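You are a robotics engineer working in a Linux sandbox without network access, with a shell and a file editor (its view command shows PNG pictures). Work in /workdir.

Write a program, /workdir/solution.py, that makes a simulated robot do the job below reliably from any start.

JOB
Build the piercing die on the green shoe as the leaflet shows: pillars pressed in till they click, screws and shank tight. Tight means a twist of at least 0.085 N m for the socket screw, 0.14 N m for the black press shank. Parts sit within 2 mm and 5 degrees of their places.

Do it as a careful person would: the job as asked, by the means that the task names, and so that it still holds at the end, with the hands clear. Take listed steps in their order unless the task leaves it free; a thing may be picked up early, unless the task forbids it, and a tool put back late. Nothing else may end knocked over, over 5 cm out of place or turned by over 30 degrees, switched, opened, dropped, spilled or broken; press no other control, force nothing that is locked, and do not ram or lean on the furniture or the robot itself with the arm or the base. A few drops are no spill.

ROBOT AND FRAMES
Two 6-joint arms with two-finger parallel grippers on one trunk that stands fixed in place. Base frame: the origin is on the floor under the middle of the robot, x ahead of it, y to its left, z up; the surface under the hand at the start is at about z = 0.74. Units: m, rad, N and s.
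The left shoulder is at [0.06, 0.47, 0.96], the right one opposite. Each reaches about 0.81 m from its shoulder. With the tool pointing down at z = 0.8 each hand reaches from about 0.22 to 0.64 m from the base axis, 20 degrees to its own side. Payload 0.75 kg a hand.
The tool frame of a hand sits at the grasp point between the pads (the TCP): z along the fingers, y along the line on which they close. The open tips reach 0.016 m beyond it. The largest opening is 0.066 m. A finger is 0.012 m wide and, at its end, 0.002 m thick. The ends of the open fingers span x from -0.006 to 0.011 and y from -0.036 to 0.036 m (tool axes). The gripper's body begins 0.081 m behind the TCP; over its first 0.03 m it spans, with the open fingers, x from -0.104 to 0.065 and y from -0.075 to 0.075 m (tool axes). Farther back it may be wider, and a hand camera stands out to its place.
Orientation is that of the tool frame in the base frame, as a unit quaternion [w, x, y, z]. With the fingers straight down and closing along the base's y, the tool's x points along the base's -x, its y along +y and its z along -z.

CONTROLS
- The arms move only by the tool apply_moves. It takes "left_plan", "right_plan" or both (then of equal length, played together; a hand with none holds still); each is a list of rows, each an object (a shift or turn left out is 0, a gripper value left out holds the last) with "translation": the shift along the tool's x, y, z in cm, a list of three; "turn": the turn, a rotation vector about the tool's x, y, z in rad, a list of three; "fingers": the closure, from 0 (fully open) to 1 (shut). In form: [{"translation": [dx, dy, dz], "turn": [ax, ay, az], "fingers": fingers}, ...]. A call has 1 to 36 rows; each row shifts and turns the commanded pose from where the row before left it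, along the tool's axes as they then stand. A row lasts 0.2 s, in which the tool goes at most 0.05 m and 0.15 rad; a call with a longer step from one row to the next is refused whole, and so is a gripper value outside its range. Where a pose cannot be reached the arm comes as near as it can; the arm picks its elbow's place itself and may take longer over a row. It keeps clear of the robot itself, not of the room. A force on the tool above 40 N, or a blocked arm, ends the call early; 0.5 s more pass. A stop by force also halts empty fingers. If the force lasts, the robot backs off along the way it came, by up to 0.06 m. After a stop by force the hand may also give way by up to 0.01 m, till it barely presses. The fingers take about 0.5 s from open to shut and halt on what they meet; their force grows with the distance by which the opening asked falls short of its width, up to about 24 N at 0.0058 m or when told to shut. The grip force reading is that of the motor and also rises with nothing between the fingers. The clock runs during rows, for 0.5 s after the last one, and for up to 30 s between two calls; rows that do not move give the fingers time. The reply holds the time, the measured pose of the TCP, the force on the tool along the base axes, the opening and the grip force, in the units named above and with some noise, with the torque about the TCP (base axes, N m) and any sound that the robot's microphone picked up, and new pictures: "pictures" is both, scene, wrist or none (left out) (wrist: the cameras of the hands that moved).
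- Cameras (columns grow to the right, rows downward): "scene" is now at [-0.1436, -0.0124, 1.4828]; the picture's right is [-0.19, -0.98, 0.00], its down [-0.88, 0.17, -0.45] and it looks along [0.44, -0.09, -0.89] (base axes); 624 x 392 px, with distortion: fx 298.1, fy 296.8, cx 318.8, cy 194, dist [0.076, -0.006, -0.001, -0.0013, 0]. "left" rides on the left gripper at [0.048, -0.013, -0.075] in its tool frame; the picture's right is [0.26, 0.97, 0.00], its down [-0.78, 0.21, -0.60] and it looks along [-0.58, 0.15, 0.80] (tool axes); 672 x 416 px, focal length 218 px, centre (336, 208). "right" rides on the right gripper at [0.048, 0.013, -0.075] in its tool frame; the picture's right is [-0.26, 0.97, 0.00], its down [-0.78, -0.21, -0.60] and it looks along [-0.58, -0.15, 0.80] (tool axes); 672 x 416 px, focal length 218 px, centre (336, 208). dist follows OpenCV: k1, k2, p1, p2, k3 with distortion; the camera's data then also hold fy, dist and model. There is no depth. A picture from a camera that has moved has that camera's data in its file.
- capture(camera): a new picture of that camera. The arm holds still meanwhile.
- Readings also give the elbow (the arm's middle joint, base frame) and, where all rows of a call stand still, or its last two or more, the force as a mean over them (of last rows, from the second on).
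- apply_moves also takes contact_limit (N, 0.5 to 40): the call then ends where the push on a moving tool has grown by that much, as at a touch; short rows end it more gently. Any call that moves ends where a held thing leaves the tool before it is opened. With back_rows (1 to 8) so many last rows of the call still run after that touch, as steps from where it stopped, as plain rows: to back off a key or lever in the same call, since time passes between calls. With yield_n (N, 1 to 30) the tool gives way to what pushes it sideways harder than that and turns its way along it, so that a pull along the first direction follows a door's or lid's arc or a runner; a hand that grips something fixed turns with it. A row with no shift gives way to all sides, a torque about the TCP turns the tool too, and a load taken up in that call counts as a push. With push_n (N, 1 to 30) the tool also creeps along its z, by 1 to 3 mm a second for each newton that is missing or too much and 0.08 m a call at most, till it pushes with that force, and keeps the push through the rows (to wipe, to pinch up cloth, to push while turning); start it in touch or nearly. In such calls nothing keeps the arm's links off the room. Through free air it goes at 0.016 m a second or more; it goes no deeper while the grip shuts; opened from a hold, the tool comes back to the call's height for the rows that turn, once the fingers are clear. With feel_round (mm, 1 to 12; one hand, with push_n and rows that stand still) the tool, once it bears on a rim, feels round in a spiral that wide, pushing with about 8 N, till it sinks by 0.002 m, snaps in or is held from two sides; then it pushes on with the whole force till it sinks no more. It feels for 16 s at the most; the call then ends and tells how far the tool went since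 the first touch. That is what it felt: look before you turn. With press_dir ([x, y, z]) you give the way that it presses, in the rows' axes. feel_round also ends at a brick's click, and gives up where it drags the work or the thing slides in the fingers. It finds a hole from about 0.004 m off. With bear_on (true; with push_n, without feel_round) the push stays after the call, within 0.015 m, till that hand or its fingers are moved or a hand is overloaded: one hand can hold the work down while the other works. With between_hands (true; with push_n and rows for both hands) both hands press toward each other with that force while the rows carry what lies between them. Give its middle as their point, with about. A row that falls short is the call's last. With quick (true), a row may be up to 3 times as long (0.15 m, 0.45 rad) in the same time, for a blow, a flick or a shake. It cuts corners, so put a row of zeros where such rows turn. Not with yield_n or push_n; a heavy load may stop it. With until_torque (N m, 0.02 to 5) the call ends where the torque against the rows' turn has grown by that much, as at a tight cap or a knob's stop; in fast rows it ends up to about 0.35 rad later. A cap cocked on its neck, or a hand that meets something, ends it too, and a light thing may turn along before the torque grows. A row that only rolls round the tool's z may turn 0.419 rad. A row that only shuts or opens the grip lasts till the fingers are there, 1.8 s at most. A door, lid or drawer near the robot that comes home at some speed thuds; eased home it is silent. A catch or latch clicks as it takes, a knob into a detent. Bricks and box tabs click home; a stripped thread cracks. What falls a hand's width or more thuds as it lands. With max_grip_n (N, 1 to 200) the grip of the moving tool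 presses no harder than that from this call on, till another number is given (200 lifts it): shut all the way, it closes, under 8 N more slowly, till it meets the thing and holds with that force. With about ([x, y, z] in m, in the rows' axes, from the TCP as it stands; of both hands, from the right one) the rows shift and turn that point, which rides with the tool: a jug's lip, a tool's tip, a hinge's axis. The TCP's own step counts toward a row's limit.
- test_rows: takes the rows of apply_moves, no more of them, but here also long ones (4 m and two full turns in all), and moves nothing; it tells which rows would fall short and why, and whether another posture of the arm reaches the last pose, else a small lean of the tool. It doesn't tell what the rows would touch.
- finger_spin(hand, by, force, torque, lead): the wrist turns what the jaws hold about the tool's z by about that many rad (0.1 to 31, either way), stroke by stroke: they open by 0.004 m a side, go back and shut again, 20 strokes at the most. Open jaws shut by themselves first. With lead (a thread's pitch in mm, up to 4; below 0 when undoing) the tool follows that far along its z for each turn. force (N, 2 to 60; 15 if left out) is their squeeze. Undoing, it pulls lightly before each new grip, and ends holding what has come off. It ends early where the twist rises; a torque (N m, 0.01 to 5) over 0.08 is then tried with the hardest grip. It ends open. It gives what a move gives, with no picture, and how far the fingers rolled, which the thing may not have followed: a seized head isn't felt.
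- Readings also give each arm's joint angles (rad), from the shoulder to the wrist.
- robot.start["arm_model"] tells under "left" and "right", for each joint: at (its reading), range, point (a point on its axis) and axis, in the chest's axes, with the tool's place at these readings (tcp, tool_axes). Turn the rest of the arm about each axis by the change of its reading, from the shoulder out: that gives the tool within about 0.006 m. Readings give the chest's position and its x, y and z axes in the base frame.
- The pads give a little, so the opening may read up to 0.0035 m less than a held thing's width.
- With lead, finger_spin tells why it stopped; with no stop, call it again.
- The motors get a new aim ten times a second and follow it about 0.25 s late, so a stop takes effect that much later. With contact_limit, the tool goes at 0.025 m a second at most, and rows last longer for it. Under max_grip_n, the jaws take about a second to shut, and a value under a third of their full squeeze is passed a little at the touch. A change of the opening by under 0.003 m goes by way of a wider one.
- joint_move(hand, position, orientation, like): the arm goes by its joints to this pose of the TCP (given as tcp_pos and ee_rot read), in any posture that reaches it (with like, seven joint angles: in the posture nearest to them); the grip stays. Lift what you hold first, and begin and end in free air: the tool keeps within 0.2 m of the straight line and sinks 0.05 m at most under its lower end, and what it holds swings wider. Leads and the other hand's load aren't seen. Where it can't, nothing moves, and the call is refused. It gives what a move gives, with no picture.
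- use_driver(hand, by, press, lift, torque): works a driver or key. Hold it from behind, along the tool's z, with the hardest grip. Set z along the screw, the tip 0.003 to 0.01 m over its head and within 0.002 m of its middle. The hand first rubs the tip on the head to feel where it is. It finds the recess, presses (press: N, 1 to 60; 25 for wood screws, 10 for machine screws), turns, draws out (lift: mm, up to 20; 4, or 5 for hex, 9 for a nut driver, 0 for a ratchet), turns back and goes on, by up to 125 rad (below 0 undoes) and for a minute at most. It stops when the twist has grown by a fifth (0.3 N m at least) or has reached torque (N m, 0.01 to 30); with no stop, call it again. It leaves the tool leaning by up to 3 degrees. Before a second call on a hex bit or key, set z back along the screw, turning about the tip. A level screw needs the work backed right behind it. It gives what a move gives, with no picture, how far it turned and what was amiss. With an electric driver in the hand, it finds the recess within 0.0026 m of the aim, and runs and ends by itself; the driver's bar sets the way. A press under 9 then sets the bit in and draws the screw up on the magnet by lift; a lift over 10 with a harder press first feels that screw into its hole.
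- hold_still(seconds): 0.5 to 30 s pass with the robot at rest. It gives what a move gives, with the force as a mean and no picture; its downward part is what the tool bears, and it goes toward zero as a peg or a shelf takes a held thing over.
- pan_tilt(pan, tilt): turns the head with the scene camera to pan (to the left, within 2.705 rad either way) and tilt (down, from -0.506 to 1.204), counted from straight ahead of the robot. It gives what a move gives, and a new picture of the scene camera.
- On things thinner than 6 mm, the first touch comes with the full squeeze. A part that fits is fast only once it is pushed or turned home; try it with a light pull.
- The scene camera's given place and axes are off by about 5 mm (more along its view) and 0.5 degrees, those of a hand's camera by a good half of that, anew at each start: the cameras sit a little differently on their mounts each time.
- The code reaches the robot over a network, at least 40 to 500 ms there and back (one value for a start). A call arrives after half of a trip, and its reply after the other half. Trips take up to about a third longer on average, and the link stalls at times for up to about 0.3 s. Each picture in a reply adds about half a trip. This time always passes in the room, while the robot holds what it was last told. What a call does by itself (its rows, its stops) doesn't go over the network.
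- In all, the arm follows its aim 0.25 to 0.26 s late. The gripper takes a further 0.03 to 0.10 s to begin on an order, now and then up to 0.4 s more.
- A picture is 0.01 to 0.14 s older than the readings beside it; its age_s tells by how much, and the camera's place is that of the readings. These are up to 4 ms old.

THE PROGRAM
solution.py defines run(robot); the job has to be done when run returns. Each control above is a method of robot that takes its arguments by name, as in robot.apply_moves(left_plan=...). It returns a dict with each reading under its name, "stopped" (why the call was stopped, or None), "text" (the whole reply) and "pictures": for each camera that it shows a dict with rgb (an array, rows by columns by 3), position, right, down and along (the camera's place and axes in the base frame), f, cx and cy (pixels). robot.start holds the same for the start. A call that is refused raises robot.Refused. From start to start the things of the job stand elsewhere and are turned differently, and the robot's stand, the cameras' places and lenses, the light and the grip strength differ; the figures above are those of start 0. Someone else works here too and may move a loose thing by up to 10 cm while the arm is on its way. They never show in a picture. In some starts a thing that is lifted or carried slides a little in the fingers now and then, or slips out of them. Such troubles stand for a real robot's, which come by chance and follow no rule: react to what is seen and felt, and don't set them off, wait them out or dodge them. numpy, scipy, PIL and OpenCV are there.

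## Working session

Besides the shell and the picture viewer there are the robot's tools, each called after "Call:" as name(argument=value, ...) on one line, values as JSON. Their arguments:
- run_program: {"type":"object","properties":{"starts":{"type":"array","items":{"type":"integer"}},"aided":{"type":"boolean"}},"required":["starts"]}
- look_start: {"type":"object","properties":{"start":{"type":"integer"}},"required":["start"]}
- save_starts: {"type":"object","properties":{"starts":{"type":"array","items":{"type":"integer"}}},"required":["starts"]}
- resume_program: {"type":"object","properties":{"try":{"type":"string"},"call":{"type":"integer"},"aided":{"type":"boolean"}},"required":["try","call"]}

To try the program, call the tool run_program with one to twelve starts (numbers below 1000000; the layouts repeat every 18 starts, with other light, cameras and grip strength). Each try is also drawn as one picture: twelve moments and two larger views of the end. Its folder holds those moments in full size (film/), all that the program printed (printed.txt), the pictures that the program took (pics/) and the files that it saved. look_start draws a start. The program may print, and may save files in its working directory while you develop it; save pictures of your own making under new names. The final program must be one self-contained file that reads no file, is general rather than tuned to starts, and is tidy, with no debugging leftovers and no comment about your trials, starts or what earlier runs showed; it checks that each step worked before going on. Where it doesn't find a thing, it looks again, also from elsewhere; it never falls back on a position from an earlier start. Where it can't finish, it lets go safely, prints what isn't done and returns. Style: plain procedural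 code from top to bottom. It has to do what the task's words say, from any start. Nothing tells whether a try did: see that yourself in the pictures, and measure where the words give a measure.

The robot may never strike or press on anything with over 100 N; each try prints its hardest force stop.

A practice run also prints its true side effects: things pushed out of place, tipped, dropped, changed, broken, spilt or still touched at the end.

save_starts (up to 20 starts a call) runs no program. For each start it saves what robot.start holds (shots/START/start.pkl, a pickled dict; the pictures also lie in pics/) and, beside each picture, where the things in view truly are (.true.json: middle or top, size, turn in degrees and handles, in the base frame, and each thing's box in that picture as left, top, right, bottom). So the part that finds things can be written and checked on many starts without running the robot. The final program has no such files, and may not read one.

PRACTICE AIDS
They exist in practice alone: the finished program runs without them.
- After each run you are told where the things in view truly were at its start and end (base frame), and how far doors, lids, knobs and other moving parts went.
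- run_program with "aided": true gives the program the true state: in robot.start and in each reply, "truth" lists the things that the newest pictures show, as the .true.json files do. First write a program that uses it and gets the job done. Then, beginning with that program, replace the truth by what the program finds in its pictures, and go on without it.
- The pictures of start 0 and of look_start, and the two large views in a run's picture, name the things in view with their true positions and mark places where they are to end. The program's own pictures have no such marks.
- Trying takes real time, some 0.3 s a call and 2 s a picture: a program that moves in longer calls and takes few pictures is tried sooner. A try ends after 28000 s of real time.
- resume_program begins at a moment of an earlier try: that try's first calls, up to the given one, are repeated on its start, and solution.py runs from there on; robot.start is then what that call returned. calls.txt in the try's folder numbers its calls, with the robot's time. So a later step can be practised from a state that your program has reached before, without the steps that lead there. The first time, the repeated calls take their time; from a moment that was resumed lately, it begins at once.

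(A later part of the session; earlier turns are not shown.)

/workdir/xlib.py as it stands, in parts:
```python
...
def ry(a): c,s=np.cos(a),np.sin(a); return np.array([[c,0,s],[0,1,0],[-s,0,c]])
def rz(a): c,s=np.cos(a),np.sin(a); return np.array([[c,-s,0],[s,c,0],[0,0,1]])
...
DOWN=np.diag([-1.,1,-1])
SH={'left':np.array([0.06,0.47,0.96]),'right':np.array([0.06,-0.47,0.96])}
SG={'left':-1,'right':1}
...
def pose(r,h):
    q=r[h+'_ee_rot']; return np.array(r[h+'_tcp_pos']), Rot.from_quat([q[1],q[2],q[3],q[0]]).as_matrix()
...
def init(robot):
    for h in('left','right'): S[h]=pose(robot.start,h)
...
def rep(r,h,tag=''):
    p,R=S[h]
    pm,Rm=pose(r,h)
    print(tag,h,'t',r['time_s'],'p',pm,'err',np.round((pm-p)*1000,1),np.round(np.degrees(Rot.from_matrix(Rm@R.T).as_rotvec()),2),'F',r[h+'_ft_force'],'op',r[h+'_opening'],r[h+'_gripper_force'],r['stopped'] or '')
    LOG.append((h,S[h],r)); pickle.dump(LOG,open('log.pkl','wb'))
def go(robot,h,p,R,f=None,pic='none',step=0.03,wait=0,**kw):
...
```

Call:
run_program(starts=[0])

```text
start 0: the program ran to its end; ended at 39 s after 18 calls; force stops 0; side effects: none; picture: runs/004_start0/film.png
truly, at the start (base frame, m): bright die plate middle [0.31, 0.206, 0.765], turned -78.0 degrees; black stripper plate middle [0.408, 0.226, 0.765], turned -78.0 degrees; red die spring middle [0.262, 0.067, 0.763], turned 1.0 degrees; red die spring middle [0.317, -0.069, 0.763], turned 70.0 degrees; piercing punch middle [0.526, 0.295, 0.777], turned -108.0 degrees; piercing punch middle [0.515, 0.26, 0.777], turned -108.0 degrees; piercing punch middle [0.504, 0.226, 0.777], turned -108.0 degrees; piercing punch middle [0.493, 0.192, 0.777], turned -108.0 degrees; grey punch plate middle [0.261, -0.299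, 0.765], turned -79.0 degrees; blue pressure plate middle [0.349, -0.282, 0.765], turned -79.0 degrees; guide pillar middle [0.557, 0.39, 0.819], turned -108.0 degrees; socket screw middle [0.489, -0.151, 0.757], turned 145.0 degrees; guide pillar middle [0.54, 0.337, 0.819], turned -108.0 degrees; socket screw middle [0.517, 0.127, 0.757], turned 128.0 degrees; black press shank middle [0.553, -0.076, 0.765], turned 129.0 degrees; green die shoe middle [0.449, 0.0, 0.762], turned -90.0 degrees
truly, at the end (base frame, m): bright die plate middle [0.31, 0.206, 0.765], turned -78.0 degrees; black stripper plate middle [0.408, 0.226, 0.765], turned -78.0 degrees; red die spring middle [0.262, 0.067, 0.763], turned 1.0 degrees; red die spring middle [0.317, -0.069, 0.763], turned 70.0 degrees; piercing punch middle [0.526, 0.295, 0.777], turned -108.0 degrees; piercing punch middle [0.515, 0.26, 0.777], turned -108.0 degrees; piercing punch middle [0.504, 0.226, 0.777], turned -108.0 degrees; piercing punch middle [0.493, 0.192, 0.777], turned -108.0 degrees; grey punch plate middle [0.261, -0.299, 0.765], turned -79.0 degrees; blue pressure plate middle [0.349, -0.282, 0.765], turned -79.0 degrees; guide pillar middle [0.557, 0.39, 0.819], turned -108.0 degrees; socket screw middle [0.489, -0.151, 0.757], turned 145.0 degrees; guide pillar middle [0.54, 0.337, 0.819], turned -108.0 degrees; socket screw middle [0.517, 0.127, 0.757], turned 128.0 degrees; black press shank middle [0.553, -0.076, 0.765], turned 129.0 degrees; leaflet middle [0.715, 0.076, 0.873], turned -90.0 degrees
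 right t 2.7 p [ 0.3519 -0.349   1.0166] err [ 1.9  1.  -3.4] [ 0.34  0.69 -0.11] F [12.4, 5.3, 2.5] op 0.066 0.0 
 left t 5.1 p [0.4993 0.2493 1.0783] err [-0.7 -0.7 -1.7] [-0.    0.63  0.35] F [6.7, -4.0, 4.1] op 0.0661 0.1 
 left t 7.5 p [0.6876 0.2189 1.0598] err [-2.4 -1.1 -0.2] [ 0.05  0.42 -0.06] F [-15.1, 7.4, -2.7] op 0.0661 0.1 
 left t 9.2 p [0.6517 0.2199 0.9702] err [  1.7  -0.1 -19.8] [0.33 1.43 0.41] F [14.9, -8.0, -3.0] op 0.0661 0.1 
 left t 11.1 p [0.613  0.2211 0.9074] err [  3.    1.1 -12.6] [0.4  1.01 0.46] F [9.6, -5.2, -3.8] op 0.0661 0.0 
 left t 13.1 p [0.6022 0.2192 1.0387] err [  2.2  -0.8 -21.3] [1.16 1.88 0.24] F [1.3, -0.4, -6.6] op 0.0661 0.1 
 left t 15.1 p [0.6882 0.1194 1.0601] err [-1.8 -0.6  0.1] [ 0.14  0.26 -0.3 ] F [-19.7, 11.5, -5.4] op 0.0661 0.1 
 left t 16.8 p [0.6532 0.1226 0.9672] err [  3.2   2.6 -22.8] [1.21 1.71 0.17] F [18.6, -11.3, -2.3] op 0.0661 0.1 
 left t 18.5 p [0.613  0.1235 0.9002] err [  3.    3.5 -19.8] [1.33 1.58 0.38] F [12.4, -10.1, -5.0] op 0.0661 0.0 
 left t 20.5 p [0.6039 0.1237 1.0351] err [  3.9   3.7 -24.9] [1.23 1.82 0.27] F [0.8, 0.7, -6.5] op 0.0661 0.1 
 left t 23.9 p [0.3541 0.3986 1.0186] err [ 4.1 -1.4 -1.4] [-0.23  0.11 -0.11] F [10.6, -2.1, 2.4] op 0.0661 0.1 
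 right t 26.7 p [ 0.4953 -0.156   1.0813] err [-4.7 -6.   1.3] [ 0.13  0.59 -0.07] F [-9.8, -10.4, -3.9] op 0.066 0.1 
 right t 29.1 p [ 0.6869 -0.0696  1.063 ] err [-3.1  0.4  3. ] [0.17 0.57 0.17] F [-22.0, -16.8, -3.4] op 0.066 0.0 
 right t 30.8 p [ 0.6518 -0.0716  0.9664] err [  1.8  -1.6 -23.6] [-0.87  1.64 -0.35] F [21.5, 17.3, -1.6] op 0.066 0.0 
 right t 32.7 p [ 0.6095 -0.072   0.9008] err [ -0.5  -2.  -19.2] [-0.81  1.66 -0.45] F [13.4, 12.2, -7.8] op 0.066 0.2 
 right t 34.6 p [ 0.6027 -0.0716  1.0323] err [  2.7  -1.6 -27.7] [-1.08  2.06 -0.13] F [-1.1, -0.6, -7.9] op 0.066 0.1 
OUT OF REACH right [0.69 0.01 1.06] 0.6275540284427301
OUT OF REACH right [0.65 0.01 0.99] 0.6023892848670677
 right t 36.8 p [0.6102 0.0083 0.9244] err [ 0.2 -1.7  4.4] [ 0.16  0.53 -0.42] F [-12.1, -12.1, 2.7] op 0.066 0.0 
 right t 38.8 p [0.6038 0.0104 1.0275] err [  3.8   0.4 -32.5] [-1.38  2.36 -0.4 ] F [-0.2, -1.1, -8.2] op 0.066 0.0
```

```bash
cd /workdir; ls runs/004_start0/pics/*.png; python3 -c "
import cv2,numpy as np,glob,json
# rectify onto the leaflet plane
fs=sorted(glob.glob('runs/004_start0/pics/*.png'))[3:]
ims=[cv2.imread(f)[::-1,::-1] for f in fs]
cv2.imwrite('v/a.png',np.vstack([np.hstack(ims[3*i:3*i+3]) for i in range(3)]))
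"
```

```text
runs/004_start0/pics/000_left.png
runs/004_start0/pics/000_right.png
runs/004_start0/pics/000_scene.png
runs/004_start0/pics/004_left.png
runs/004_start0/pics/005_left.png
runs/004_start0/pics/006_left.png
runs/004_start0/pics/009_left.png
runs/004_start0/pics/010_left.png
runs/004_start0/pics/012_left.png
runs/004_start0/pics/017_right.png
runs/004_start0/pics/018_right.png
runs/004_start0/pics/020_right.png
runs/004_start0/pics/022_right.png
```

View /workdir/v/a.png

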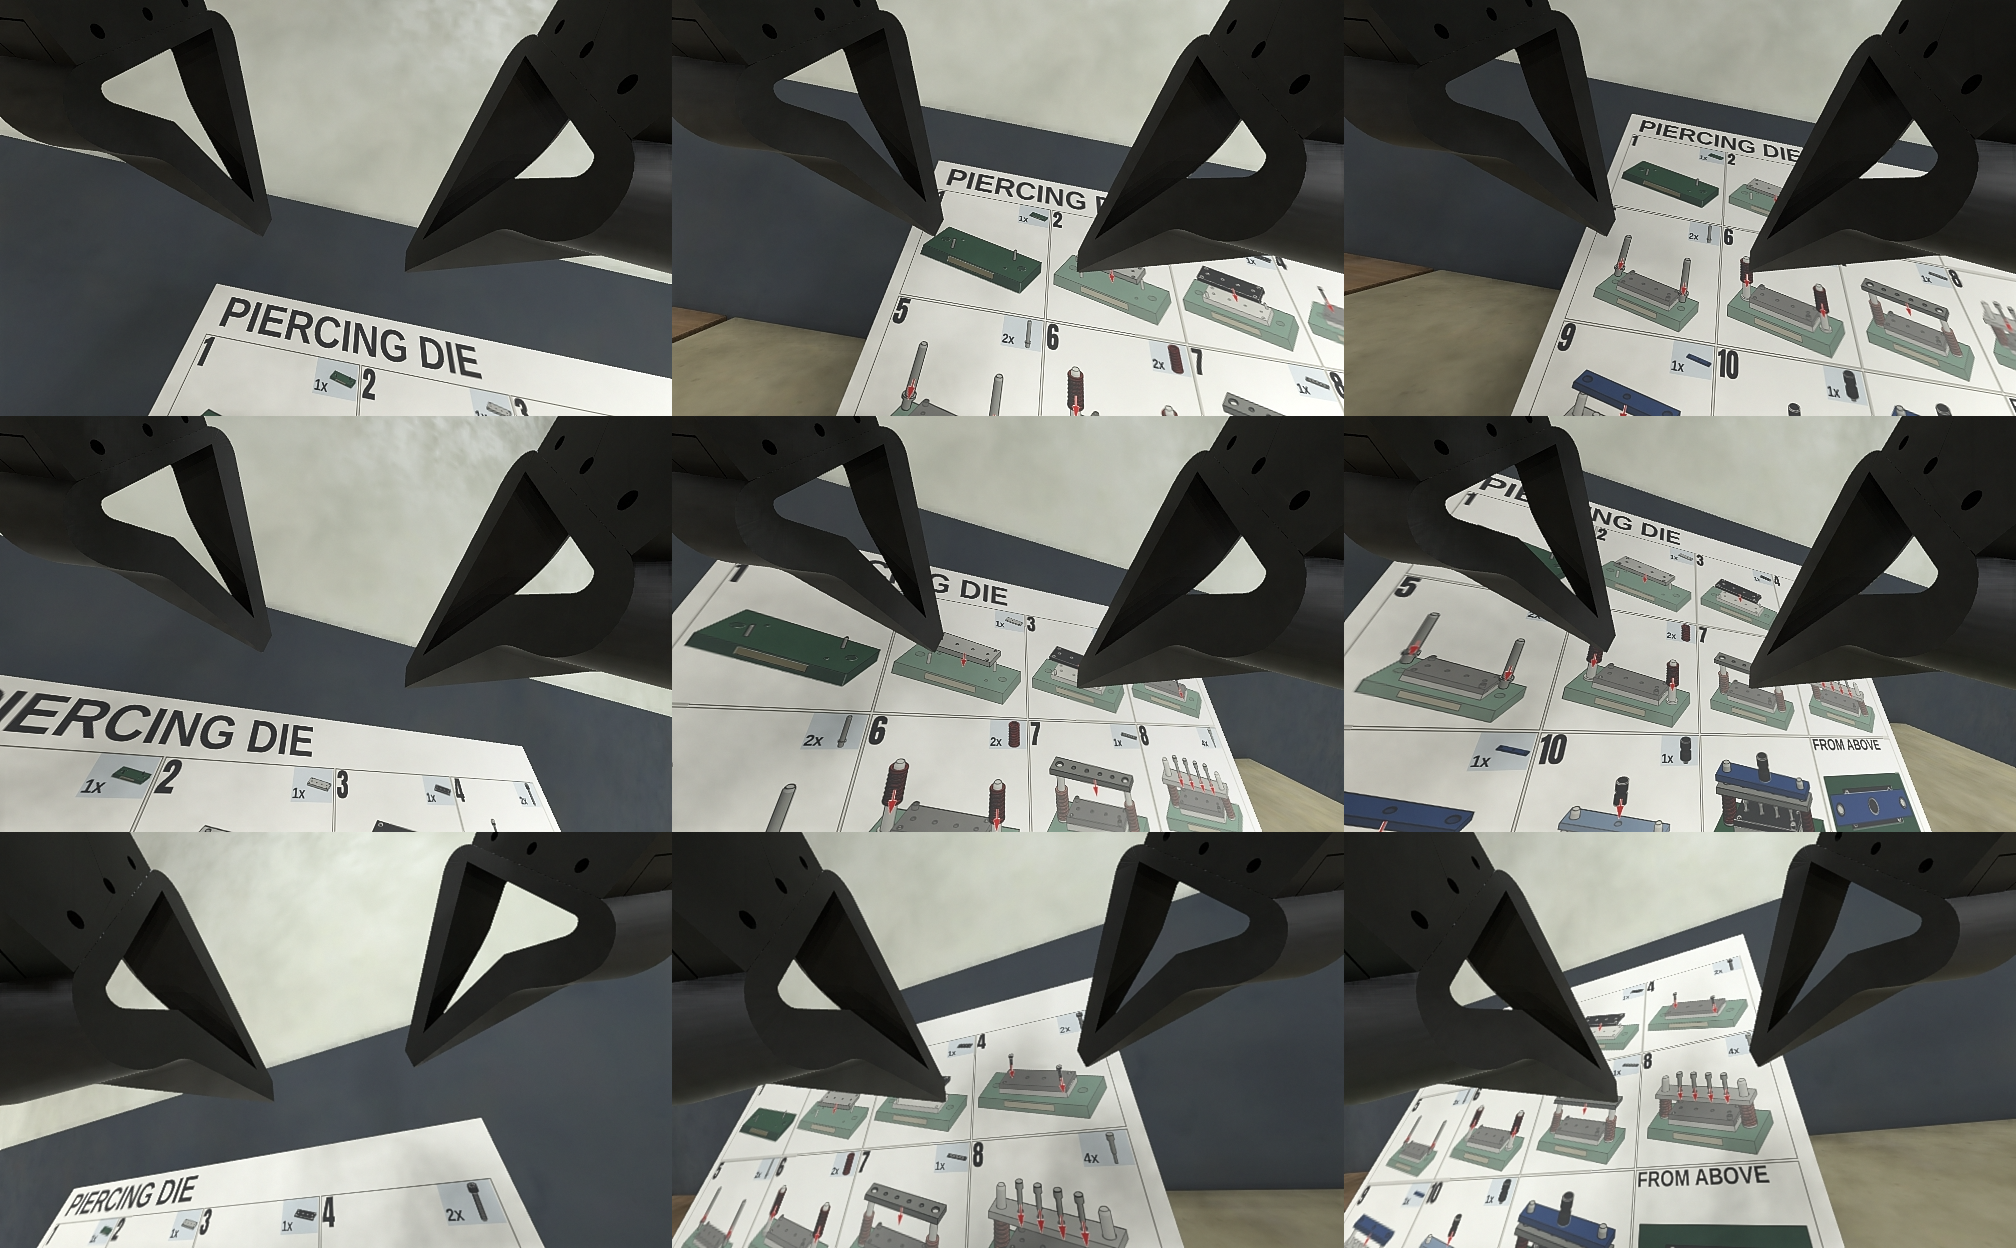

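```bash
cd /workdir; python3 -c "
import cv2,numpy as np
def L(n): return cv2.imread(f'runs/004_start0/pics/{n}.png')[::-1,::-1]
def C(n,x,y,w,h): return cv2.resize(L(n)[y:y+h,x:x+w],(600,450),interpolation=cv2.INTER_CUBIC)
a=[C('012_left',0,170,200,150),C('012_left',350,281,180,135),C('020_right',290,215,160,120),C('010_left',0,160,220,165),C('018_right',295,195,160,120),C('022_right',100,200,280,210)]
cv2.imwrite('v/a.png',np.vstack([np.hstack(a[:3]),np.hstack(a[3:])]))
"
```

```text
(no output)
```

View /workdir/v/a.png

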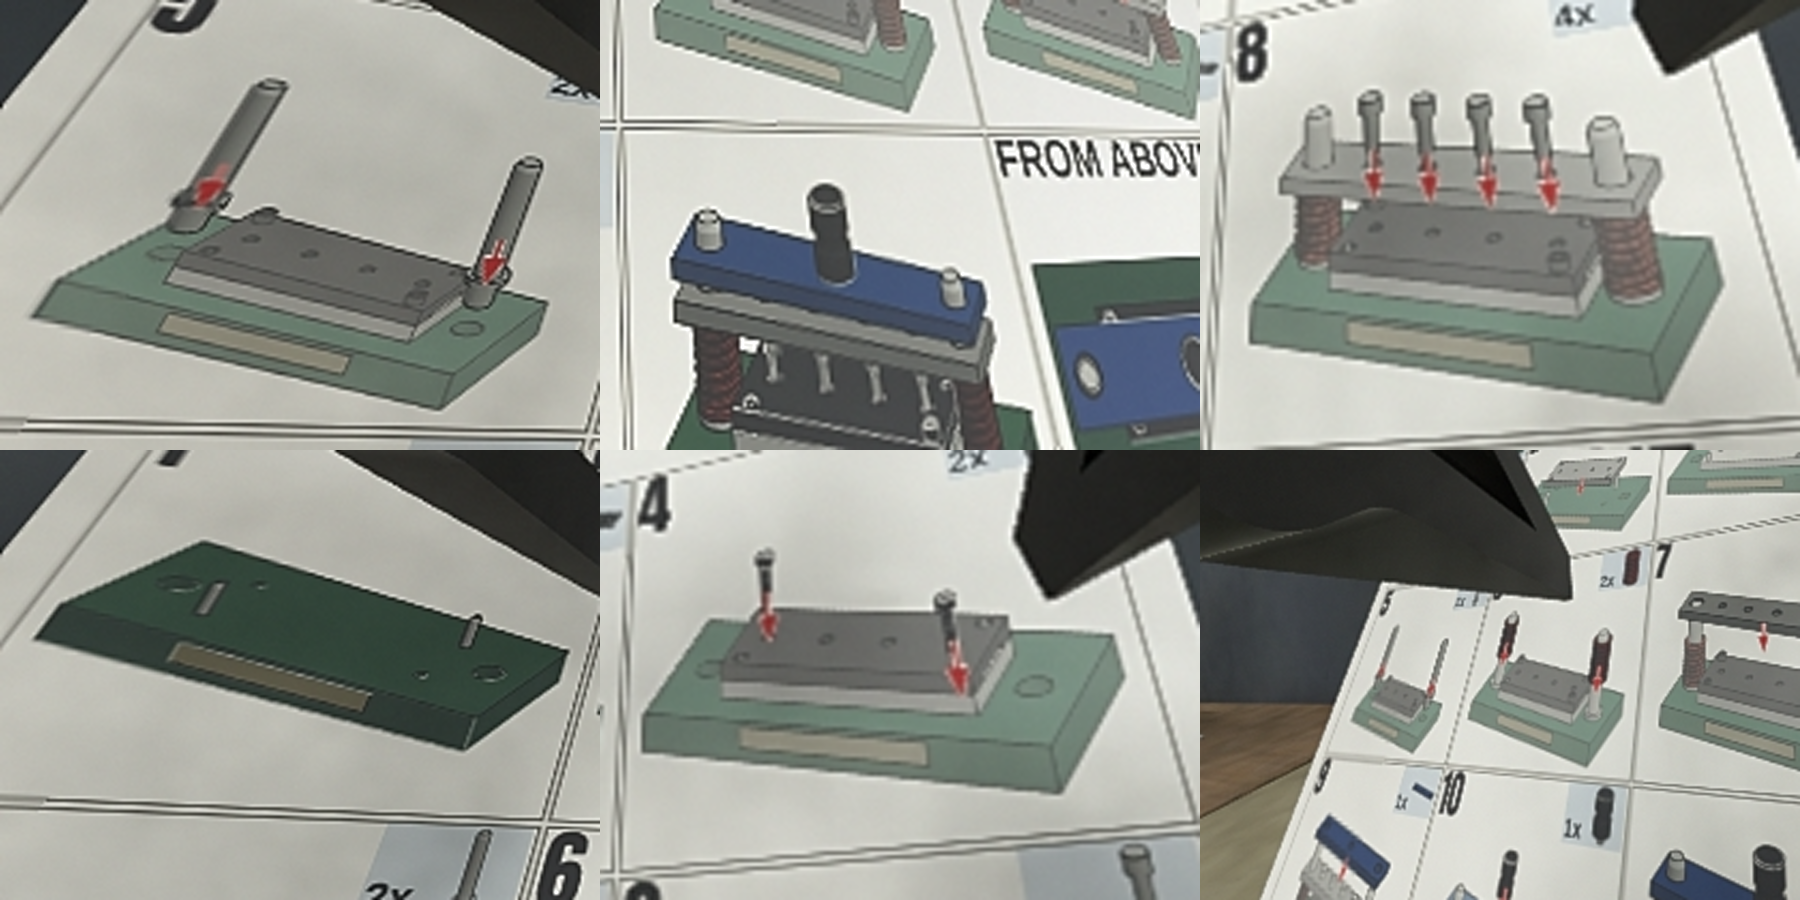

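```bash
cd /workdir; cat >> xlib.py <<'E'
def ik(h,p,R,ref=None):
    s=SG[h]; w=p-0.1997*R[:,2]-SH[h]
    a=np.arctan2(w[1],w[0]); r=np.hypot(w[0],w[1]); d=np.linalg.norm(w)
    L1=np.hypot(0.05955,0.3); L2=0.3; o=np.arctan2(0.05955,0.3)
    e=np.arccos(np.clip((d*d-L1*L1-L2*L2)/(2*L1*L2),-1,1))
    q2=np.arctan2(r,w[2])-np.arctan2(L2*np.sin(e),L1+L2*np.cos(e))-o; q4=e+o
    M=(rz(a)@ry(q2+q4)).T@R
    q6=np.arccos(np.clip(M[2,2],-1,1)); q5=np.arctan2(M[1,2],M[0,2]); q7=np.arctan2(M[2,1],-M[2,0])
    return np.array([s*a,q2,0,q4,s*q5,q6,s*q7])
E
cat > an1.py <<'E'
from xlib import *
L=pickle.load(open(sys.argv[1]+'/log.pkl','rb'))
prev={}
for h,(p,R),r in L:
    qc=ik(h,p,R); qm=np.array(r[h+'_joint angles']); qi=ik(h,*pose(r,h))
    d=qi-prev.get(h,qi); prev[h]=qi
    I=[0,1,3,4,5,6]
    print(h[0],r['time_s'],np.round(qm[I],2),'dq',np.round(d[I]*1000).astype(int),'m-c',np.round((qi-qc)[I]*1000,1),'ik-q',np.round((qi-qm)[I]*1000).astype(int))
E
python3 an1.py runs/004_start0
```

```text
r 2.7 [ 0.39 -0.12  1.86  0.01  1.42  0.39] dq [0 0 0 0 0 0] m-c [-5.8 14.4 -3.8 10.2 -1.7 -5.4] ik-q [ 0 -1  0  1 -1  0]
l 5.1 [ 0.59 -0.02  1.76 -0.54  0.65  0.73] dq [0 0 0 0 0 0] m-c [ 2.9  4.4 -5.   5.4 12.3  2.8] ik-q [ 0 -1  1 -1 -1  2]
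l 7.5 [ 0.45  0.53  1.18 -0.69  0.4   0.77] dq [-138  551 -586 -148 -249   38] m-c [ 3.3 -5.   4.7 10.6  6.9 -8.5] ik-q [ 0 -1  2 -2 -2  2]
l 9.2 [ 0.48  0.54  1.37 -0.66  0.41  0.8 ] dq [ 22   2 191  17   4  46] m-c [-0.7 33.6 -2.3 -9.  -2.5 18.5] ik-q [  1  -1   3 -10  -1  11]
l 11.1 [ 0.52  0.52  1.63 -1.3   0.29  1.5 ] dq [  38  -11  258 -639 -114  689] m-c [ -3.4  30.2 -15.9  17.3   3.5 -13.1] ik-q [ 0  0  1 -5  1  7]
l 13.1 [ 0.54  0.31  1.54 -0.81  0.44  0.95] dq [  23 -214  -89  493  149 -550] m-c [ 0.7 34.3  1.  -1.5  5.7  2.3] ik-q [-1 -1  1 -6 -1  7]
l 15.1 [ 0.53  0.7   0.88 -0.2   0.44  0.22] dq [  -6  393 -656  621   -7 -740] m-c [  0.9  -4.7   5.   11.2   3.9 -12.3] ik-q [ 0  0  1  6 -1 -6]
l 16.8 [ 0.56  0.69  1.1  -0.25  0.44  0.3 ] dq [ 29 -15 222 -53   6  81] m-c [ -6.1  37.4  -9.2   7.5   7.3 -11.2] ik-q [ 0  0  0 -1 -2  2]
l 18.5 [ 0.6   0.66  1.4  -0.72  0.22  0.81] dq [  44  -32  298 -478 -222  516] m-c [ -6.3  37.9 -16.7  37.2  12.1 -41.1] ik-q [ 0  0 -1 -3  0  3]
l 20.5 [ 0.62  0.45  1.33 -0.43  0.39  0.49] dq [  12 -205  -75  300  174 -320] m-c [-9.7 30.7 13.   5.9 -6.9 -6.3] ik-q [ 0  0  1  1 -2 -2]
l 23.9 [ 0.24 -0.18  1.9   0.    1.42  0.23] dq [-381 -626  575  432 1021 -260] m-c [ -1.6  15.5 -10.9   4.4  -3.5  -4.3] ik-q [-1  1  2  1 -2  1]
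r 26.7 [ 0.73  0.12  1.58 -0.47  0.67  0.64] dq [ 343  246 -276 -480 -751  252] m-c [ -5.7 -23.1  21.9  18.5   3.9 -13.4] ik-q [-1  1  0  1 -2 -2]
r 29.1 [ 0.61  0.81  0.73 -0.4   0.42  0.43] dq [-118  693 -858   77 -242 -211] m-c [  1.8 -11.9   7.3  19.7   9.9 -12.7] ik-q [ 0  1 -2  3  0 -1]
r 30.8 [ 0.64  0.78  0.99 -0.47  0.41  0.55] dq [ 32 -36 271 -82 -19 126] m-c [-3.4 33.1  0.1  0.5 -0.2  5.4] ik-q [ 1 -1  3 -7 -3  8]
r 32.7 [ 0.69  0.74  1.3  -1.14  0.24  1.27] dq [  49  -40  307 -675 -159  726] m-c [ -1.3  28.3  -3.   27.8   4.7 -18.7] ik-q [ 1 -1  1 -8  1  8]
r 34.6 [ 0.7   0.57  1.14 -0.49  0.49  0.58] dq [   7 -168 -163  660  247 -698] m-c [ -6.9  30.7  17.4   9.9 -10.2  -1.8] ik-q [-1 -2  0  0 -2  1]
r 36.8 [ 0.75  0.88  0.96 -0.44  0.29  0.5 ] dq [  50  309 -177   51 -203  -79] m-c [ -1.7  -8.5  -2.3  23.5  15.5 -14.4] ik-q [ 0  1  0 -1  1  3]
r 38.8 [ 0.76  0.82  0.71 -0.22  0.63  0.26] dq [  10  -62 -254  221  344 -239] m-c [-4.1 42.5  2.7  6.1  2.   5.6] ik-q [ 0 -1  0  2  1  0]
```

```bash
cd /workdir; cat > solution.py <<'E'
import sys; sys.path.insert(0,'/workdir')
from xlib import *
def run(robot):
    init(robot)
    h='right'
    p=np.array([0.40,-0.10,0.90]); R=DOWN
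    go(robot,h,p,R)
    for i in range(3): rep(robot.hold_still(seconds=1),h,'hold')
    u=np.array([0.34,0.37,0]);u/=np.linalg.norm(u); v=np.cross([0,0,1],u)
    for d,n,st in ((np.array([0,0,1.]),14,0.003),(u,10,0.0015),(v,8,0.0015)):
        for sg in (1,-1):
            for i in range(n):
                p=p+sg*d*st; go(robot,h,p,R)
            rep(robot.hold_still(seconds=2),h,'hold')
E
cat > an1.py <<'E'
from xlib import *
L=pickle.load(open(sys.argv[1]+'/log.pkl','rb'))
q0=None
for h,(p,R),r in L:
    qc=ik(h,p,R); qi=ik(h,*pose(r,h))
    if q0 is None: q0=qc;p0=p
    I=[0,1,3,4,5,6]
    f=lambda v:' '.join('%6.1f'%x for x in v)
    print('%5.1f'%r['time_s'],'c',f((p-p0)*1e3),'m',f((pose(r,h)[0]-p0)*1e3),'|qm',f((qi-q0)[I]*1000),'|m-c',f((qi-qc)[I]*1000),'F',f(r[h+'_ft_force']))
E
```

```text
(no output)
```

Call:
run_program(starts=[0])

```text
start 0: the program ran to its end; ended at 88 s after 74 calls; force stops 0; side effects: none; picture: runs/005_start0/film.png
truly, at the start (base frame, m): bright die plate middle [0.31, 0.206, 0.765], turned -78.0 degrees; black stripper plate middle [0.408, 0.226, 0.765], turned -78.0 degrees; red die spring middle [0.262, 0.067, 0.763], turned 1.0 degrees; red die spring middle [0.317, -0.069, 0.763], turned 70.0 degrees; piercing punch middle [0.526, 0.295, 0.777], turned -108.0 degrees; piercing punch middle [0.515, 0.26, 0.777], turned -108.0 degrees; piercing punch middle [0.504, 0.226, 0.777], turned -108.0 degrees; piercing punch middle [0.493, 0.192, 0.777], turned -108.0 degrees; grey punch plate middle [0.261, -0.299, 0.765], turned -79.0 degrees; blue pressure plate middle [0.349, -0.282, 0.765], turned -79.0 degrees; guide pillar middle [0.557, 0.39, 0.819], turned -108.0 degrees; socket screw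 middle [0.489, -0.151, 0.757], turned 145.0 degrees; guide pillar middle [0.54, 0.337, 0.819], turned -108.0 degrees; socket screw middle [0.517, 0.127, 0.757], turned 128.0 degrees; black press shank middle [0.553, -0.076, 0.765], turned 129.0 degrees; green die shoe middle [0.449, 0.0, 0.762], turned -90.0 degrees
truly, at the end (base frame, m): bright die plate middle [0.31, 0.206, 0.765], turned -78.0 degrees; black stripper plate middle [0.408, 0.226, 0.765], turned -78.0 degrees; red die spring middle [0.262, 0.067, 0.763], turned 1.0 degrees; red die spring middle [0.317, -0.069, 0.763], turned 70.0 degrees; piercing punch middle [0.526, 0.295, 0.777], turned -108.0 degrees; piercing punch middle [0.515, 0.26, 0.777], turned -108.0 degrees; piercing punch middle [0.504, 0.226, 0.777], turned -108.0 degrees; piercing punch middle [0.493, 0.192, 0.777], turned -108.0 degrees; grey punch plate middle [0.261, -0.299, 0.765], turned -79.0 degrees; blue pressure plate middle [0.349, -0.282, 0.765], turned -79.0 degrees; guide pillar middle [0.557, 0.39, 0.819], turned -108.0 degrees; socket screw middle [0.489, -0.151, 0.757], turned 145.0 degrees; guide pillar middle [0.54, 0.337, 0.819], turned -108.0 degrees; socket screw middle [0.517, 0.127, 0.757], turned 128.0 degrees; black press shank middle [0.553, -0.076, 0.765], turned 129.0 degrees; green die shoe middle [0.449, 0.0, 0.762], turned -90.0 degrees
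p [ 0.4    -0.0993  0.8865] err [ -1.   -0.4 -13.5] [-0.92  1.15 -0.23] F [15.3, 16.3, -0.9] op 0.066 0.0 
 right t 63.2 p [ 0.3993 -0.0998  0.8869] err [ -0.7   0.2 -13.1] [-0.92  1.15 -0.23] F [14.6, 16.7, -1.1] op 0.066 0.1 
hold right t 66.0 p [ 0.3991 -0.1002  0.8871] err [ -0.9  -0.2 -12.9] [-0.92  1.15 -0.23] F [12.3, 14.3, -0.5] op 0.066 0.1 
 right t 67.0 p [ 0.3992 -0.1002  0.8872] err [  0.3  -1.2 -12.8] [-0.92  1.15 -0.23] F [14.1, 14.2, -0.9] op 0.066 0.0 
 right t 68.0 p [ 0.3983 -0.0999  0.8874] err [  0.5  -1.9 -12.6] [-0.8   1.15 -0.11] F [11.3, 10.5, -2.0] op 0.066 0.0 
 right t 69.0 p [ 0.3966 -0.098   0.8879] err [ -0.1  -1.  -12.1] [-0.8   1.15  0.  ] F [9.0, 8.6, -3.0] op 0.066 0.0 
 right t 70.0 p [ 0.3959 -0.0973  0.888 ] err [  0.3  -1.4 -12. ] [-0.8   1.15  0.  ] F [13.0, 11.7, -1.1] op 0.066 0.0 
 right t 71.0 p [ 0.3951 -0.0965  0.8879] err [  0.6  -1.6 -12.1] [-0.8   1.15  0.  ] F [9.7, 10.5, -2.4] op 0.066 0.0 
 right t 72.0 p [ 0.3929 -0.0948  0.8881] err [ -0.5  -0.9 -11.9] [-0.8   1.03  0.  ] F [8.0, 7.5, -2.1] op 0.066 0.1 
 right t 73.0 p [ 0.392  -0.0938  0.8883] err [ -0.3  -0.9 -11.7] [-0.8   1.03  0.  ] F [9.3, 9.7, -2.9] op 0.066 0.0 
 right t 74.0 p [ 0.3912 -0.093   0.8885] err [  0.   -1.1 -11.5] [-0.8   1.03  0.  ] F [8.4, 9.6, -1.5] op 0.066 0.0 
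hold right t 76.8 p [ 0.391  -0.0929  0.889 ] err [ -0.2  -1.  -11. ] [-0.69  1.03  0.  ] F [7.4, 6.4, -2.3] op 0.066 0.1 
 right t 77.8 p [ 0.3908 -0.0928  0.8892] err [ -1.5   0.1 -10.8] [-0.69  1.03  0.  ] F [4.8, 6.0, -3.9] op 0.066 0.1 
 right t 78.8 p [ 0.3908 -0.0929  0.8894] err [ -2.6   1.  -10.6] [-0.69  0.92  0.  ] F [7.3, 9.4, -1.8] op 0.066 0.1 
 right t 79.8 p [ 0.392  -0.0941  0.8896] err [ -2.5   0.8 -10.4] [-0.69  0.92 -0.11] F [7.2, 8.5, -1.7] op 0.066 0.0 
 right t 80.8 p [ 0.3934 -0.0953  0.8898] err [ -2.2   0.6 -10.2] [-0.69  0.92 -0.11] F [9.2, 10.6, -2.7] op 0.066 0.1 
 right t 81.8 p [ 0.3944 -0.0965  0.8899] err [ -2.3   0.5 -10.1] [-0.57  0.92 -0.11] F [9.0, 10.3, -0.8] op 0.066 0.0 
 right t 82.8 p [ 0.3956 -0.0977  0.8901] err [-2.2  0.3 -9.9] [-0.57  0.92 -0.11] F [8.3, 8.7, -1.9] op 0.066 0.0 
 right t 83.8 p [ 0.3967 -0.0989  0.8902] err [-2.2  0.1 -9.8] [-0.57  0.92 -0.11] F [8.3, 9.7, -2.5] op 0.066 0.0 
 right t 84.8 p [ 0.3975 -0.0997  0.8902] err [-2.5  0.3 -9.8] [-0.57  0.92 -0.11] F [7.2, 8.9, -2.2] op 0.066 0.1 
hold right t 87.6 p [ 0.3976 -0.1     0.8906] err [-2.4  0.  -9.4] [-0.57  0.92 -0.11] F [7.1, 7.2, -2.2] op 0.066 0.1
```

```bash
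cd /workdir; python3 an1.py runs/005_start0 | tr -s ' '
```

```text
 1.5 c 0.0 0.0 0.0 m -1.0 2.0 9.1 |qm 3.9 -19.1 1.7 0.5 -1.0 7.8 |m-c 3.9 -19.1 1.7 0.5 -1.0 7.8 F 2.5 2.9 5.6
 3.3 c 0.0 0.0 0.0 m -1.0 1.6 7.8 |qm 2.2 -17.0 2.6 3.7 -1.3 3.3 |m-c 2.2 -17.0 2.6 3.7 -1.3 3.3 F -0.1 0.5 5.1
 5.1 c 0.0 0.0 0.0 m -1.1 1.4 7.0 |qm 2.1 -17.0 5.3 3.7 -4.1 3.1 |m-c 2.1 -17.0 5.3 3.7 -4.1 3.1 F 0.1 0.7 4.0
 6.9 c 0.0 0.0 0.0 m -1.2 1.2 6.5 |qm 2.5 -16.3 5.8 2.3 -3.8 3.9 |m-c 2.5 -16.3 5.8 2.3 -3.8 3.9 F -0.7 1.0 4.1
 7.9 c 0.0 0.0 3.0 m -1.6 0.7 6.5 |qm 1.8 -15.6 4.5 3.9 1.0 2.8 |m-c 1.8 -12.6 9.8 3.9 -7.3 2.8 F -5.7 -6.1 0.0
 8.8 c 0.0 0.0 6.0 m -2.5 -0.6 6.9 |qm 1.8 -16.5 4.7 2.8 8.8 3.1 |m-c 1.8 -10.7 15.4 2.8 -7.6 3.1 F -12.4 -12.6 -3.7
 9.8 c 0.0 0.0 9.0 m -2.6 -0.7 8.7 |qm 1.2 -15.6 -2.9 4.4 19.8 2.1 |m-c 1.2 -7.1 13.3 4.4 -5.0 2.1 F -10.5 -11.1 -4.7
 10.8 c 0.0 0.0 12.0 m -2.5 -0.8 10.1 |qm 1.4 -15.9 -7.3 3.0 25.9 2.7 |m-c 1.4 -4.7 14.5 3.0 -7.2 2.7 F -10.5 -10.3 -4.3
 11.8 c 0.0 0.0 15.0 m -1.9 -0.5 13.4 |qm 0.9 -16.5 -17.5 3.0 36.8 2.2 |m-c 0.9 -2.7 10.1 3.0 -4.7 2.2 F -10.7 -10.9 -3.6
 12.8 c 0.0 0.0 18.0 m -2.2 -0.7 14.3 |qm 1.0 -14.5 -24.2 3.3 47.0 2.3 |m-c 1.0 1.9 9.4 3.3 -3.0 2.3 F -9.6 -10.5 -6.1
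 13.8 c 0.0 0.0 21.0 m -1.7 -0.4 17.4 |qm 0.1 -16.1 -32.0 4.7 54.9 1.1 |m-c 0.1 2.7 7.7 4.7 -3.5 1.1 F -8.6 -8.5 -5.4
 14.8 c 0.0 0.0 24.0 m -1.8 -0.3 19.2 |qm 0.4 -15.5 -39.2 4.8 64.4 1.4 |m-c 0.4 5.7 6.7 4.8 -2.6 1.4 F -8.7 -9.1 -5.2
 15.8 c 0.0 0.0 27.0 m -2.2 -1.0 20.1 |qm 1.1 -16.9 -39.7 2.0 69.3 2.7 |m-c 1.1 6.5 12.5 2.0 -6.3 2.7 F -7.8 -8.4 -5.6
 16.9 c 0.0 0.0 30.0 m -2.0 -0.7 22.7 |qm 0.6 -16.6 -49.1 3.5 79.7 1.9 |m-c 0.6 8.9 9.6 3.5 -4.5 1.9 F -7.4 -7.1 -5.6
 17.8 c 0.0 0.0 33.0 m -2.1 -0.5 25.1 |qm 1.0 -18.1 -54.7 3.5 86.8 2.4 |m-c 1.0 9.5 10.7 3.5 -6.2 2.4 F -6.6 -6.8 -6.3
 18.8 c 0.0 0.0 36.0 m -2.2 -0.9 26.0 |qm 0.6 -18.0 -57.9 3.6 92.7 1.9 |m-c 0.6 11.6 14.3 3.6 -9.0 1.9 F -5.4 -4.9 -5.5
 19.8 c 0.0 0.0 39.0 m -1.7 -0.3 29.7 |qm 0.7 -17.7 -70.9 3.6 105.5 2.1 |m-c 0.7 13.8 8.1 3.6 -5.0 2.1 F -6.4 -6.0 -7.0
 20.8 c 0.0 0.0 42.0 m -1.9 -0.7 31.8 |qm 0.4 -18.6 -76.5 3.7 114.7 1.8 |m-c 0.4 14.7 9.6 3.7 -4.7 1.8 F -5.3 -4.7 -6.2
 23.6 c 0.0 0.0 42.0 m -1.4 -0.4 33.1 |qm 0.1 -19.5 -79.4 3.6 115.7 1.5 |m-c 0.1 13.8 6.7 3.6 -3.7 1.5 F -2.8 -3.6 -4.6
 24.6 c 0.0 0.0 39.0 m -0.7 0.3 33.2 |qm -0.5 -19.1 -80.5 4.8 112.1 0.7 |m-c -0.5 12.4 -1.4 4.8 1.6 0.7 F 7.9 10.6 2.3
 25.6 c 0.0 0.0 36.0 m 0.0 0.9 33.2 |qm -0.1 -18.8 -81.0 3.2 108.2 1.4 |m-c -0.1 10.8 -8.9 3.2 6.5 1.4 F 8.8 10.0 3.4
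 26.6 c 0.0 0.0 33.0 m 0.2 1.3 31.3 |qm -0.3 -19.2 -74.0 4.5 97.2 0.9 |m-c -0.3 8.4 -8.6 4.5 4.2 0.9 F 9.4 10.8 3.4
 27.6 c 0.0 0.0 30.0 m 0.5 1.5 29.3 |qm -0.4 -18.6 -68.1 4.4 88.0 2.8 |m-c -0.4 6.9 -9.4 4.4 3.7 2.8 F 8.4 9.2 3.0
 28.7 c 0.0 0.0 27.0 m 0.2 1.1 27.0 |qm -0.5 -18.9 -59.9 4.4 80.0 2.7 |m-c -0.5 4.5 -7.7 4.4 4.4 2.7 F 9.1 8.8 4.1
 29.6 c 0.0 0.0 24.0 m 0.2 0.8 25.2 |qm -1.5 -19.5 -52.7 5.8 72.0 1.4 |m-c -1.5 1.6 -6.9 5.8 5.0 1.4 F 7.4 9.4 3.7
 30.7 c 0.0 0.0 21.0 m 0.9 1.5 24.3 |qm -0.3 -19.2 -50.1 2.6 63.6 3.1 |m-c -0.3 -0.5 -10.4 2.6 5.1 3.1 F 6.4 6.8 4.0
 31.7 c 0.0 0.0 18.0 m 0.8 1.8 21.9 |qm -0.3 -17.9 -44.2 4.0 54.9 2.9 |m-c -0.3 -1.6 -10.6 4.0 4.9 2.9 F 6.3 6.6 4.6
 32.6 c 0.0 0.0 15.0 m 0.2 0.8 18.3 |qm -0.2 -18.2 -31.5 2.6 43.9 3.2 |m-c -0.2 -4.4 -3.8 2.6 2.4 3.2 F 6.3 6.3 4.4
 33.7 c 0.0 0.0 12.0 m 0.3 0.7 16.8 |qm -0.5 -19.0 -24.9 2.5 35.3 3.0 |m-c -0.5 -7.8 -3.0 2.5 2.2 3.0 F 5.0 6.1 3.8
 34.6 c 0.0 0.0 9.0 m 0.3 0.7 14.5 |qm -1.0 -18.2 -18.5 3.9 26.6 2.1 |m-c -1.0 -9.6 -2.3 3.9 1.8 2.1 F 4.8 5.9 5.0
 35.6 c 0.0 0.0 6.0 m 0.8 1.3 14.4 |qm -1.4 -18.3 -17.8 5.2 21.8 1.3 |m-c -1.4 -12.6 -7.1 5.2 5.3 1.3 F 3.3 3.2 4.7
 36.6 c 0.0 0.0 3.0 m 1.1 1.8 12.2 |qm -1.1 -16.4 -13.6 5.1 12.8 1.6 |m-c -1.1 -13.5 -8.3 5.1 4.6 1.6 F 2.4 2.7 6.1
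 37.6 c 0.0 0.0 0.0 m 0.7 1.2 9.3 |qm -1.4 -16.4 -3.7 5.1 2.8 1.3 |m-c -1.4 -16.4 -3.7 5.1 2.8 1.3 F 2.3 4.0 4.6
 40.4 c 0.0 0.0 0.0 m 0.4 0.9 8.2 |qm -1.4 -14.8 -2.5 5.2 3.0 1.3 |m-c -1.4 -14.8 -2.5 5.2 3.0 1.3 F 0.9 1.2 4.9
 41.5 c 1.0 1.1 0.0 m 0.3 0.7 4.5 |qm -0.5 -8.0 -1.7 2.5 1.1 2.9 |m-c -0.5 -13.4 7.7 2.5 -2.9 2.9 F -13.2 -14.2 -2.9
 42.5 c 2.0 2.2 0.0 m 1.2 1.6 5.1 |qm -0.6 -3.9 -10.7 2.5 6.1 2.8 |m-c -0.6 -14.8 8.2 2.5 -2.0 2.8 F -14.0 -14.8 -1.9
 43.4 c 3.0 3.3 0.0 m 1.9 2.5 4.2 |qm -1.0 2.0 -18.0 4.1 8.7 2.0 |m-c -1.0 -14.3 10.5 4.1 -3.4 2.0 F -14.3 -13.9 -3.5
 44.4 c 4.1 4.4 0.0 m 2.3 2.9 4.4 |qm -1.0 3.9 -21.9 4.1 10.8 2.0 |m-c -1.0 -18.0 16.2 4.1 -5.5 2.0 F -13.4 -15.6 -3.0
 45.5 c 5.1 5.5 0.0 m 3.8 4.5 4.7 |qm -1.1 11.7 -36.5 4.1 17.6 1.9 |m-c -1.1 -15.7 11.4 4.1 -2.9 1.9 F -13.6 -14.0 -2.2
 46.5 c 6.1 6.6 0.0 m 4.8 5.6 4.6 |qm -1.0 17.3 -46.0 4.1 21.4 2.0 |m-c -1.0 -15.7 11.8 4.1 -3.3 2.0 F -14.1 -15.0 -2.8
 47.5 c 7.1 7.7 0.0 m 6.4 7.3 4.8 |qm -0.5 24.9 -59.8 2.5 26.4 2.9 |m-c -0.5 -13.8 7.8 2.5 -2.6 2.9 F -14.4 -14.7 -3.2
 48.5 c 8.1 8.8 0.0 m 7.5 8.2 4.0 |qm -0.9 30.9 -67.6 2.5 28.1 2.5 |m-c -0.9 -13.5 10.0 2.5 -5.1 2.5 F -14.0 -15.1 -3.0
 49.5 c 9.1 9.9 0.0 m 8.1 9.0 3.8 |qm -1.3 35.9 -75.7 4.0 32.6 1.8 |m-c -1.3 -14.2 12.1 4.0 -5.1 1.8 F -13.8 -15.5 -2.5
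 50.4 c 10.1 11.0 0.0 m 9.5 10.6 5.0 |qm -1.2 42.9 -92.2 4.0 42.0 1.9 |m-c -1.2 -12.9 5.7 4.0 -0.1 1.9 F -13.8 -15.0 -2.6
 53.3 c 10.1 11.0 0.0 m 10.0 10.8 4.9 |qm -1.6 44.9 -95.3 4.0 43.2 1.5 |m-c -1.6 -10.9 2.6 4.0 1.1 1.5 F -11.4 -13.0 -1.6
 54.3 c 9.1 9.9 0.0 m 10.2 11.0 4.8 |qm -1.7 46.1 -97.1 4.0 43.8 1.5 |m-c -1.7 -4.0 -9.3 4.0 6.1 1.5 F 3.1 2.7 3.7
 55.2 c 8.1 8.8 0.0 m 9.7 10.7 3.4 |qm -1.3 45.1 -90.6 4.0 38.2 1.8 |m-c -1.3 0.8 -13.0 4.0 5.0 1.8 F 6.7 6.8 3.8
 56.2 c 7.1 7.7 0.0 m 7.9 8.9 -0.1 |qm -1.3 45.0 -78.4 4.4 34.7 1.7 |m-c -1.3 6.3 -10.8 4.4 5.7 1.7 F 9.1 9.5 2.9
 57.3 c 6.1 6.6 0.0 m 6.5 7.5 -3.4 |qm -1.2 44.8 -66.8 4.7 28.9 1.7 |m-c -1.2 11.8 -9.1 4.7 4.2 1.7 F 9.5 11.4 2.6
 58.2 c 5.1 5.5 0.0 m 5.3 6.2 -6.1 |qm -1.3 45.1 -57.9 4.9 25.3 1.5 |m-c -1.3 17.6 -10.0 4.9 4.9 1.5 F 11.5 13.0 0.2
 59.2 c 4.1 4.4 0.0 m 3.8 4.6 -10.1 |qm -1.4 45.1 -44.1 5.2 17.2 1.3 |m-c -1.4 23.2 -5.9 5.2 0.9 1.3 F 12.9 14.5 -0.3
 60.2 c 3.0 3.3 0.0 m 2.7 3.8 -11.5 |qm -0.4 44.8 -38.7 3.9 16.3 2.6 |m-c -0.4 28.5 -10.2 3.9 4.2 2.6 F 14.1 15.8 0.7
 61.2 c 2.0 2.2 0.0 m 1.4 2.2 -13.7 |qm -0.1 42.8 -27.3 2.7 11.3 3.2 |m-c -0.1 31.9 -8.4 2.7 3.3 3.2 F 15.5 16.1 0.8
 62.2 c 1.0 1.1 0.0 m 0.0 0.7 -13.5 |qm -0.6 34.0 -12.6 4.1 3.9 2.3 |m-c -0.6 28.6 -3.2 4.1 -0.1 2.3 F 15.3 16.3 -0.9
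 63.2 c 0.0 0.0 0.0 m -0.7 0.2 -13.1 |qm -0.3 30.6 -7.9 4.1 2.6 2.6 |m-c -0.3 30.6 -7.9 4.1 2.6 2.6 F 14.6 16.7 -1.1
 66.0 c 0.0 0.0 0.0 m -0.9 -0.2 -12.9 |qm -0.5 28.8 -5.5 4.1 2.0 2.4 |m-c -0.5 28.8 -5.5 4.1 2.0 2.4 F 12.3 14.3 -0.5
 67.0 c -1.1 1.0 0.0 m -0.8 -0.2 -12.8 |qm -0.7 29.0 -6.1 4.1 2.4 2.2 |m-c -3.6 29.0 -6.1 4.1 2.4 -0.8 F 14.1 14.2 -0.9
 68.0 c -2.2 2.0 0.0 m -1.7 0.1 -12.6 |qm 0.5 26.3 -2.1 5.5 -0.4 1.0 |m-c -5.4 26.3 -2.0 5.5 -0.4 -5.0 F 11.3 10.5 -2.0
 69.0 c -3.3 3.0 0.0 m -3.4 2.0 -12.1 |qm 5.5 26.7 -4.5 5.6 1.6 4.0 |m-c -3.4 26.6 -4.4 5.6 1.6 -4.9 F 9.0 8.6 -3.0
 70.0 c -4.4 4.1 0.0 m -4.1 2.7 -12.0 |qm 7.5 26.8 -5.0 5.6 2.0 5.9 |m-c -4.4 26.6 -4.8 5.6 1.9 -6.0 F 13.0 11.7 -1.1
 71.0 c -5.5 5.1 0.0 m -4.9 3.5 -12.1 |qm 9.7 27.1 -5.2 5.7 1.9 8.2 |m-c -5.2 26.9 -4.8 5.7 1.8 -6.8 F 9.7 10.5 -2.4
 72.0 c -6.6 6.1 0.0 m -7.1 5.2 -11.9 |qm 15.8 25.2 -2.6 4.3 -0.2 14.6 |m-c -2.1 24.9 -2.1 4.3 -0.4 -3.3 F 8.0 7.5 -2.1
 73.0 c -7.7 7.1 0.0 m -8.0 6.2 -11.7 |qm 18.4 25.5 -3.8 4.3 0.8 17.2 |m-c -2.5 25.1 -3.1 4.3 0.5 -3.7 F 9.3 9.7 -2.9
 74.0 c -8.8 8.1 0.0 m -8.8 7.0 -11.5 |qm 20.7 25.5 -4.6 4.4 1.5 19.5 |m-c -3.2 25.0 -3.7 4.4 1.1 -4.4 F 8.4 9.6 -1.5
 76.8 c -8.8 8.1 0.0 m -9.0 7.1 -11.0 |qm 20.6 23.7 -3.2 5.8 0.3 19.0 |m-c -3.3 23.2 -2.3 5.8 -0.0 -4.9 F 7.4 6.4 -2.3
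 77.8 c -7.7 7.1 0.0 m -9.2 7.2 -10.8 |qm 21.0 23.3 -3.1 5.8 0.7 19.4 |m-c 0.1 22.9 -2.4 5.8 0.4 -1.5 F 4.8 6.0 -3.9
 78.8 c -6.6 6.1 0.0 m -9.2 7.1 -10.6 |qm 21.5 21.9 -1.3 4.2 -1.0 20.3 |m-c 3.5 21.6 -0.8 4.2 -1.2 2.4 F 7.3 9.4 -1.8
 79.8 c -5.5 5.1 0.0 m -8.0 5.9 -10.4 |qm 18.1 21.3 -1.0 4.2 -0.7 18.9 |m-c 3.2 21.1 -0.6 4.2 -0.9 4.0 F 7.2 8.5 -1.7
 80.8 c -4.4 4.1 0.0 m -6.6 4.7 -10.2 |qm 14.5 21.2 -1.5 4.1 -0.1 15.3 |m-c 2.5 21.0 -1.3 4.1 -0.2 3.4 F 9.2 10.6 -2.7
 81.8 c -3.3 3.0 0.0 m -5.6 3.5 -10.1 |qm 10.9 19.2 1.6 5.4 -2.7 11.4 |m-c 1.9 19.1 1.8 5.4 -2.7 2.4 F 9.0 10.3 -0.8
 82.8 c -2.2 2.0 0.0 m -4.4 2.3 -9.9 |qm 7.5 18.7 1.9 5.4 -2.4 8.0 |m-c 1.5 18.6 1.9 5.4 -2.4 2.1 F 8.3 8.7 -1.9
 83.8 c -1.1 1.0 0.0 m -3.3 1.1 -9.8 |qm 4.3 18.0 2.6 5.3 -2.5 4.8 |m-c 1.3 18.0 2.6 5.3 -2.5 1.8 F 8.3 9.7 -2.5
 84.8 c 0.0 0.0 0.0 m -2.5 0.3 -9.8 |qm 2.1 17.8 2.9 5.3 -2.6 2.6 |m-c 2.1 17.8 2.9 5.3 -2.6 2.6 F 7.2 8.9 -2.2
 87.6 c 0.0 0.0 0.0 m -2.4 0.0 -9.4 |qm 1.5 16.9 3.3 5.3 -2.0 2.1 |m-c 1.5 16.9 3.3 5.3 -2.0 2.1 F 7.1 7.2 -2.2
```

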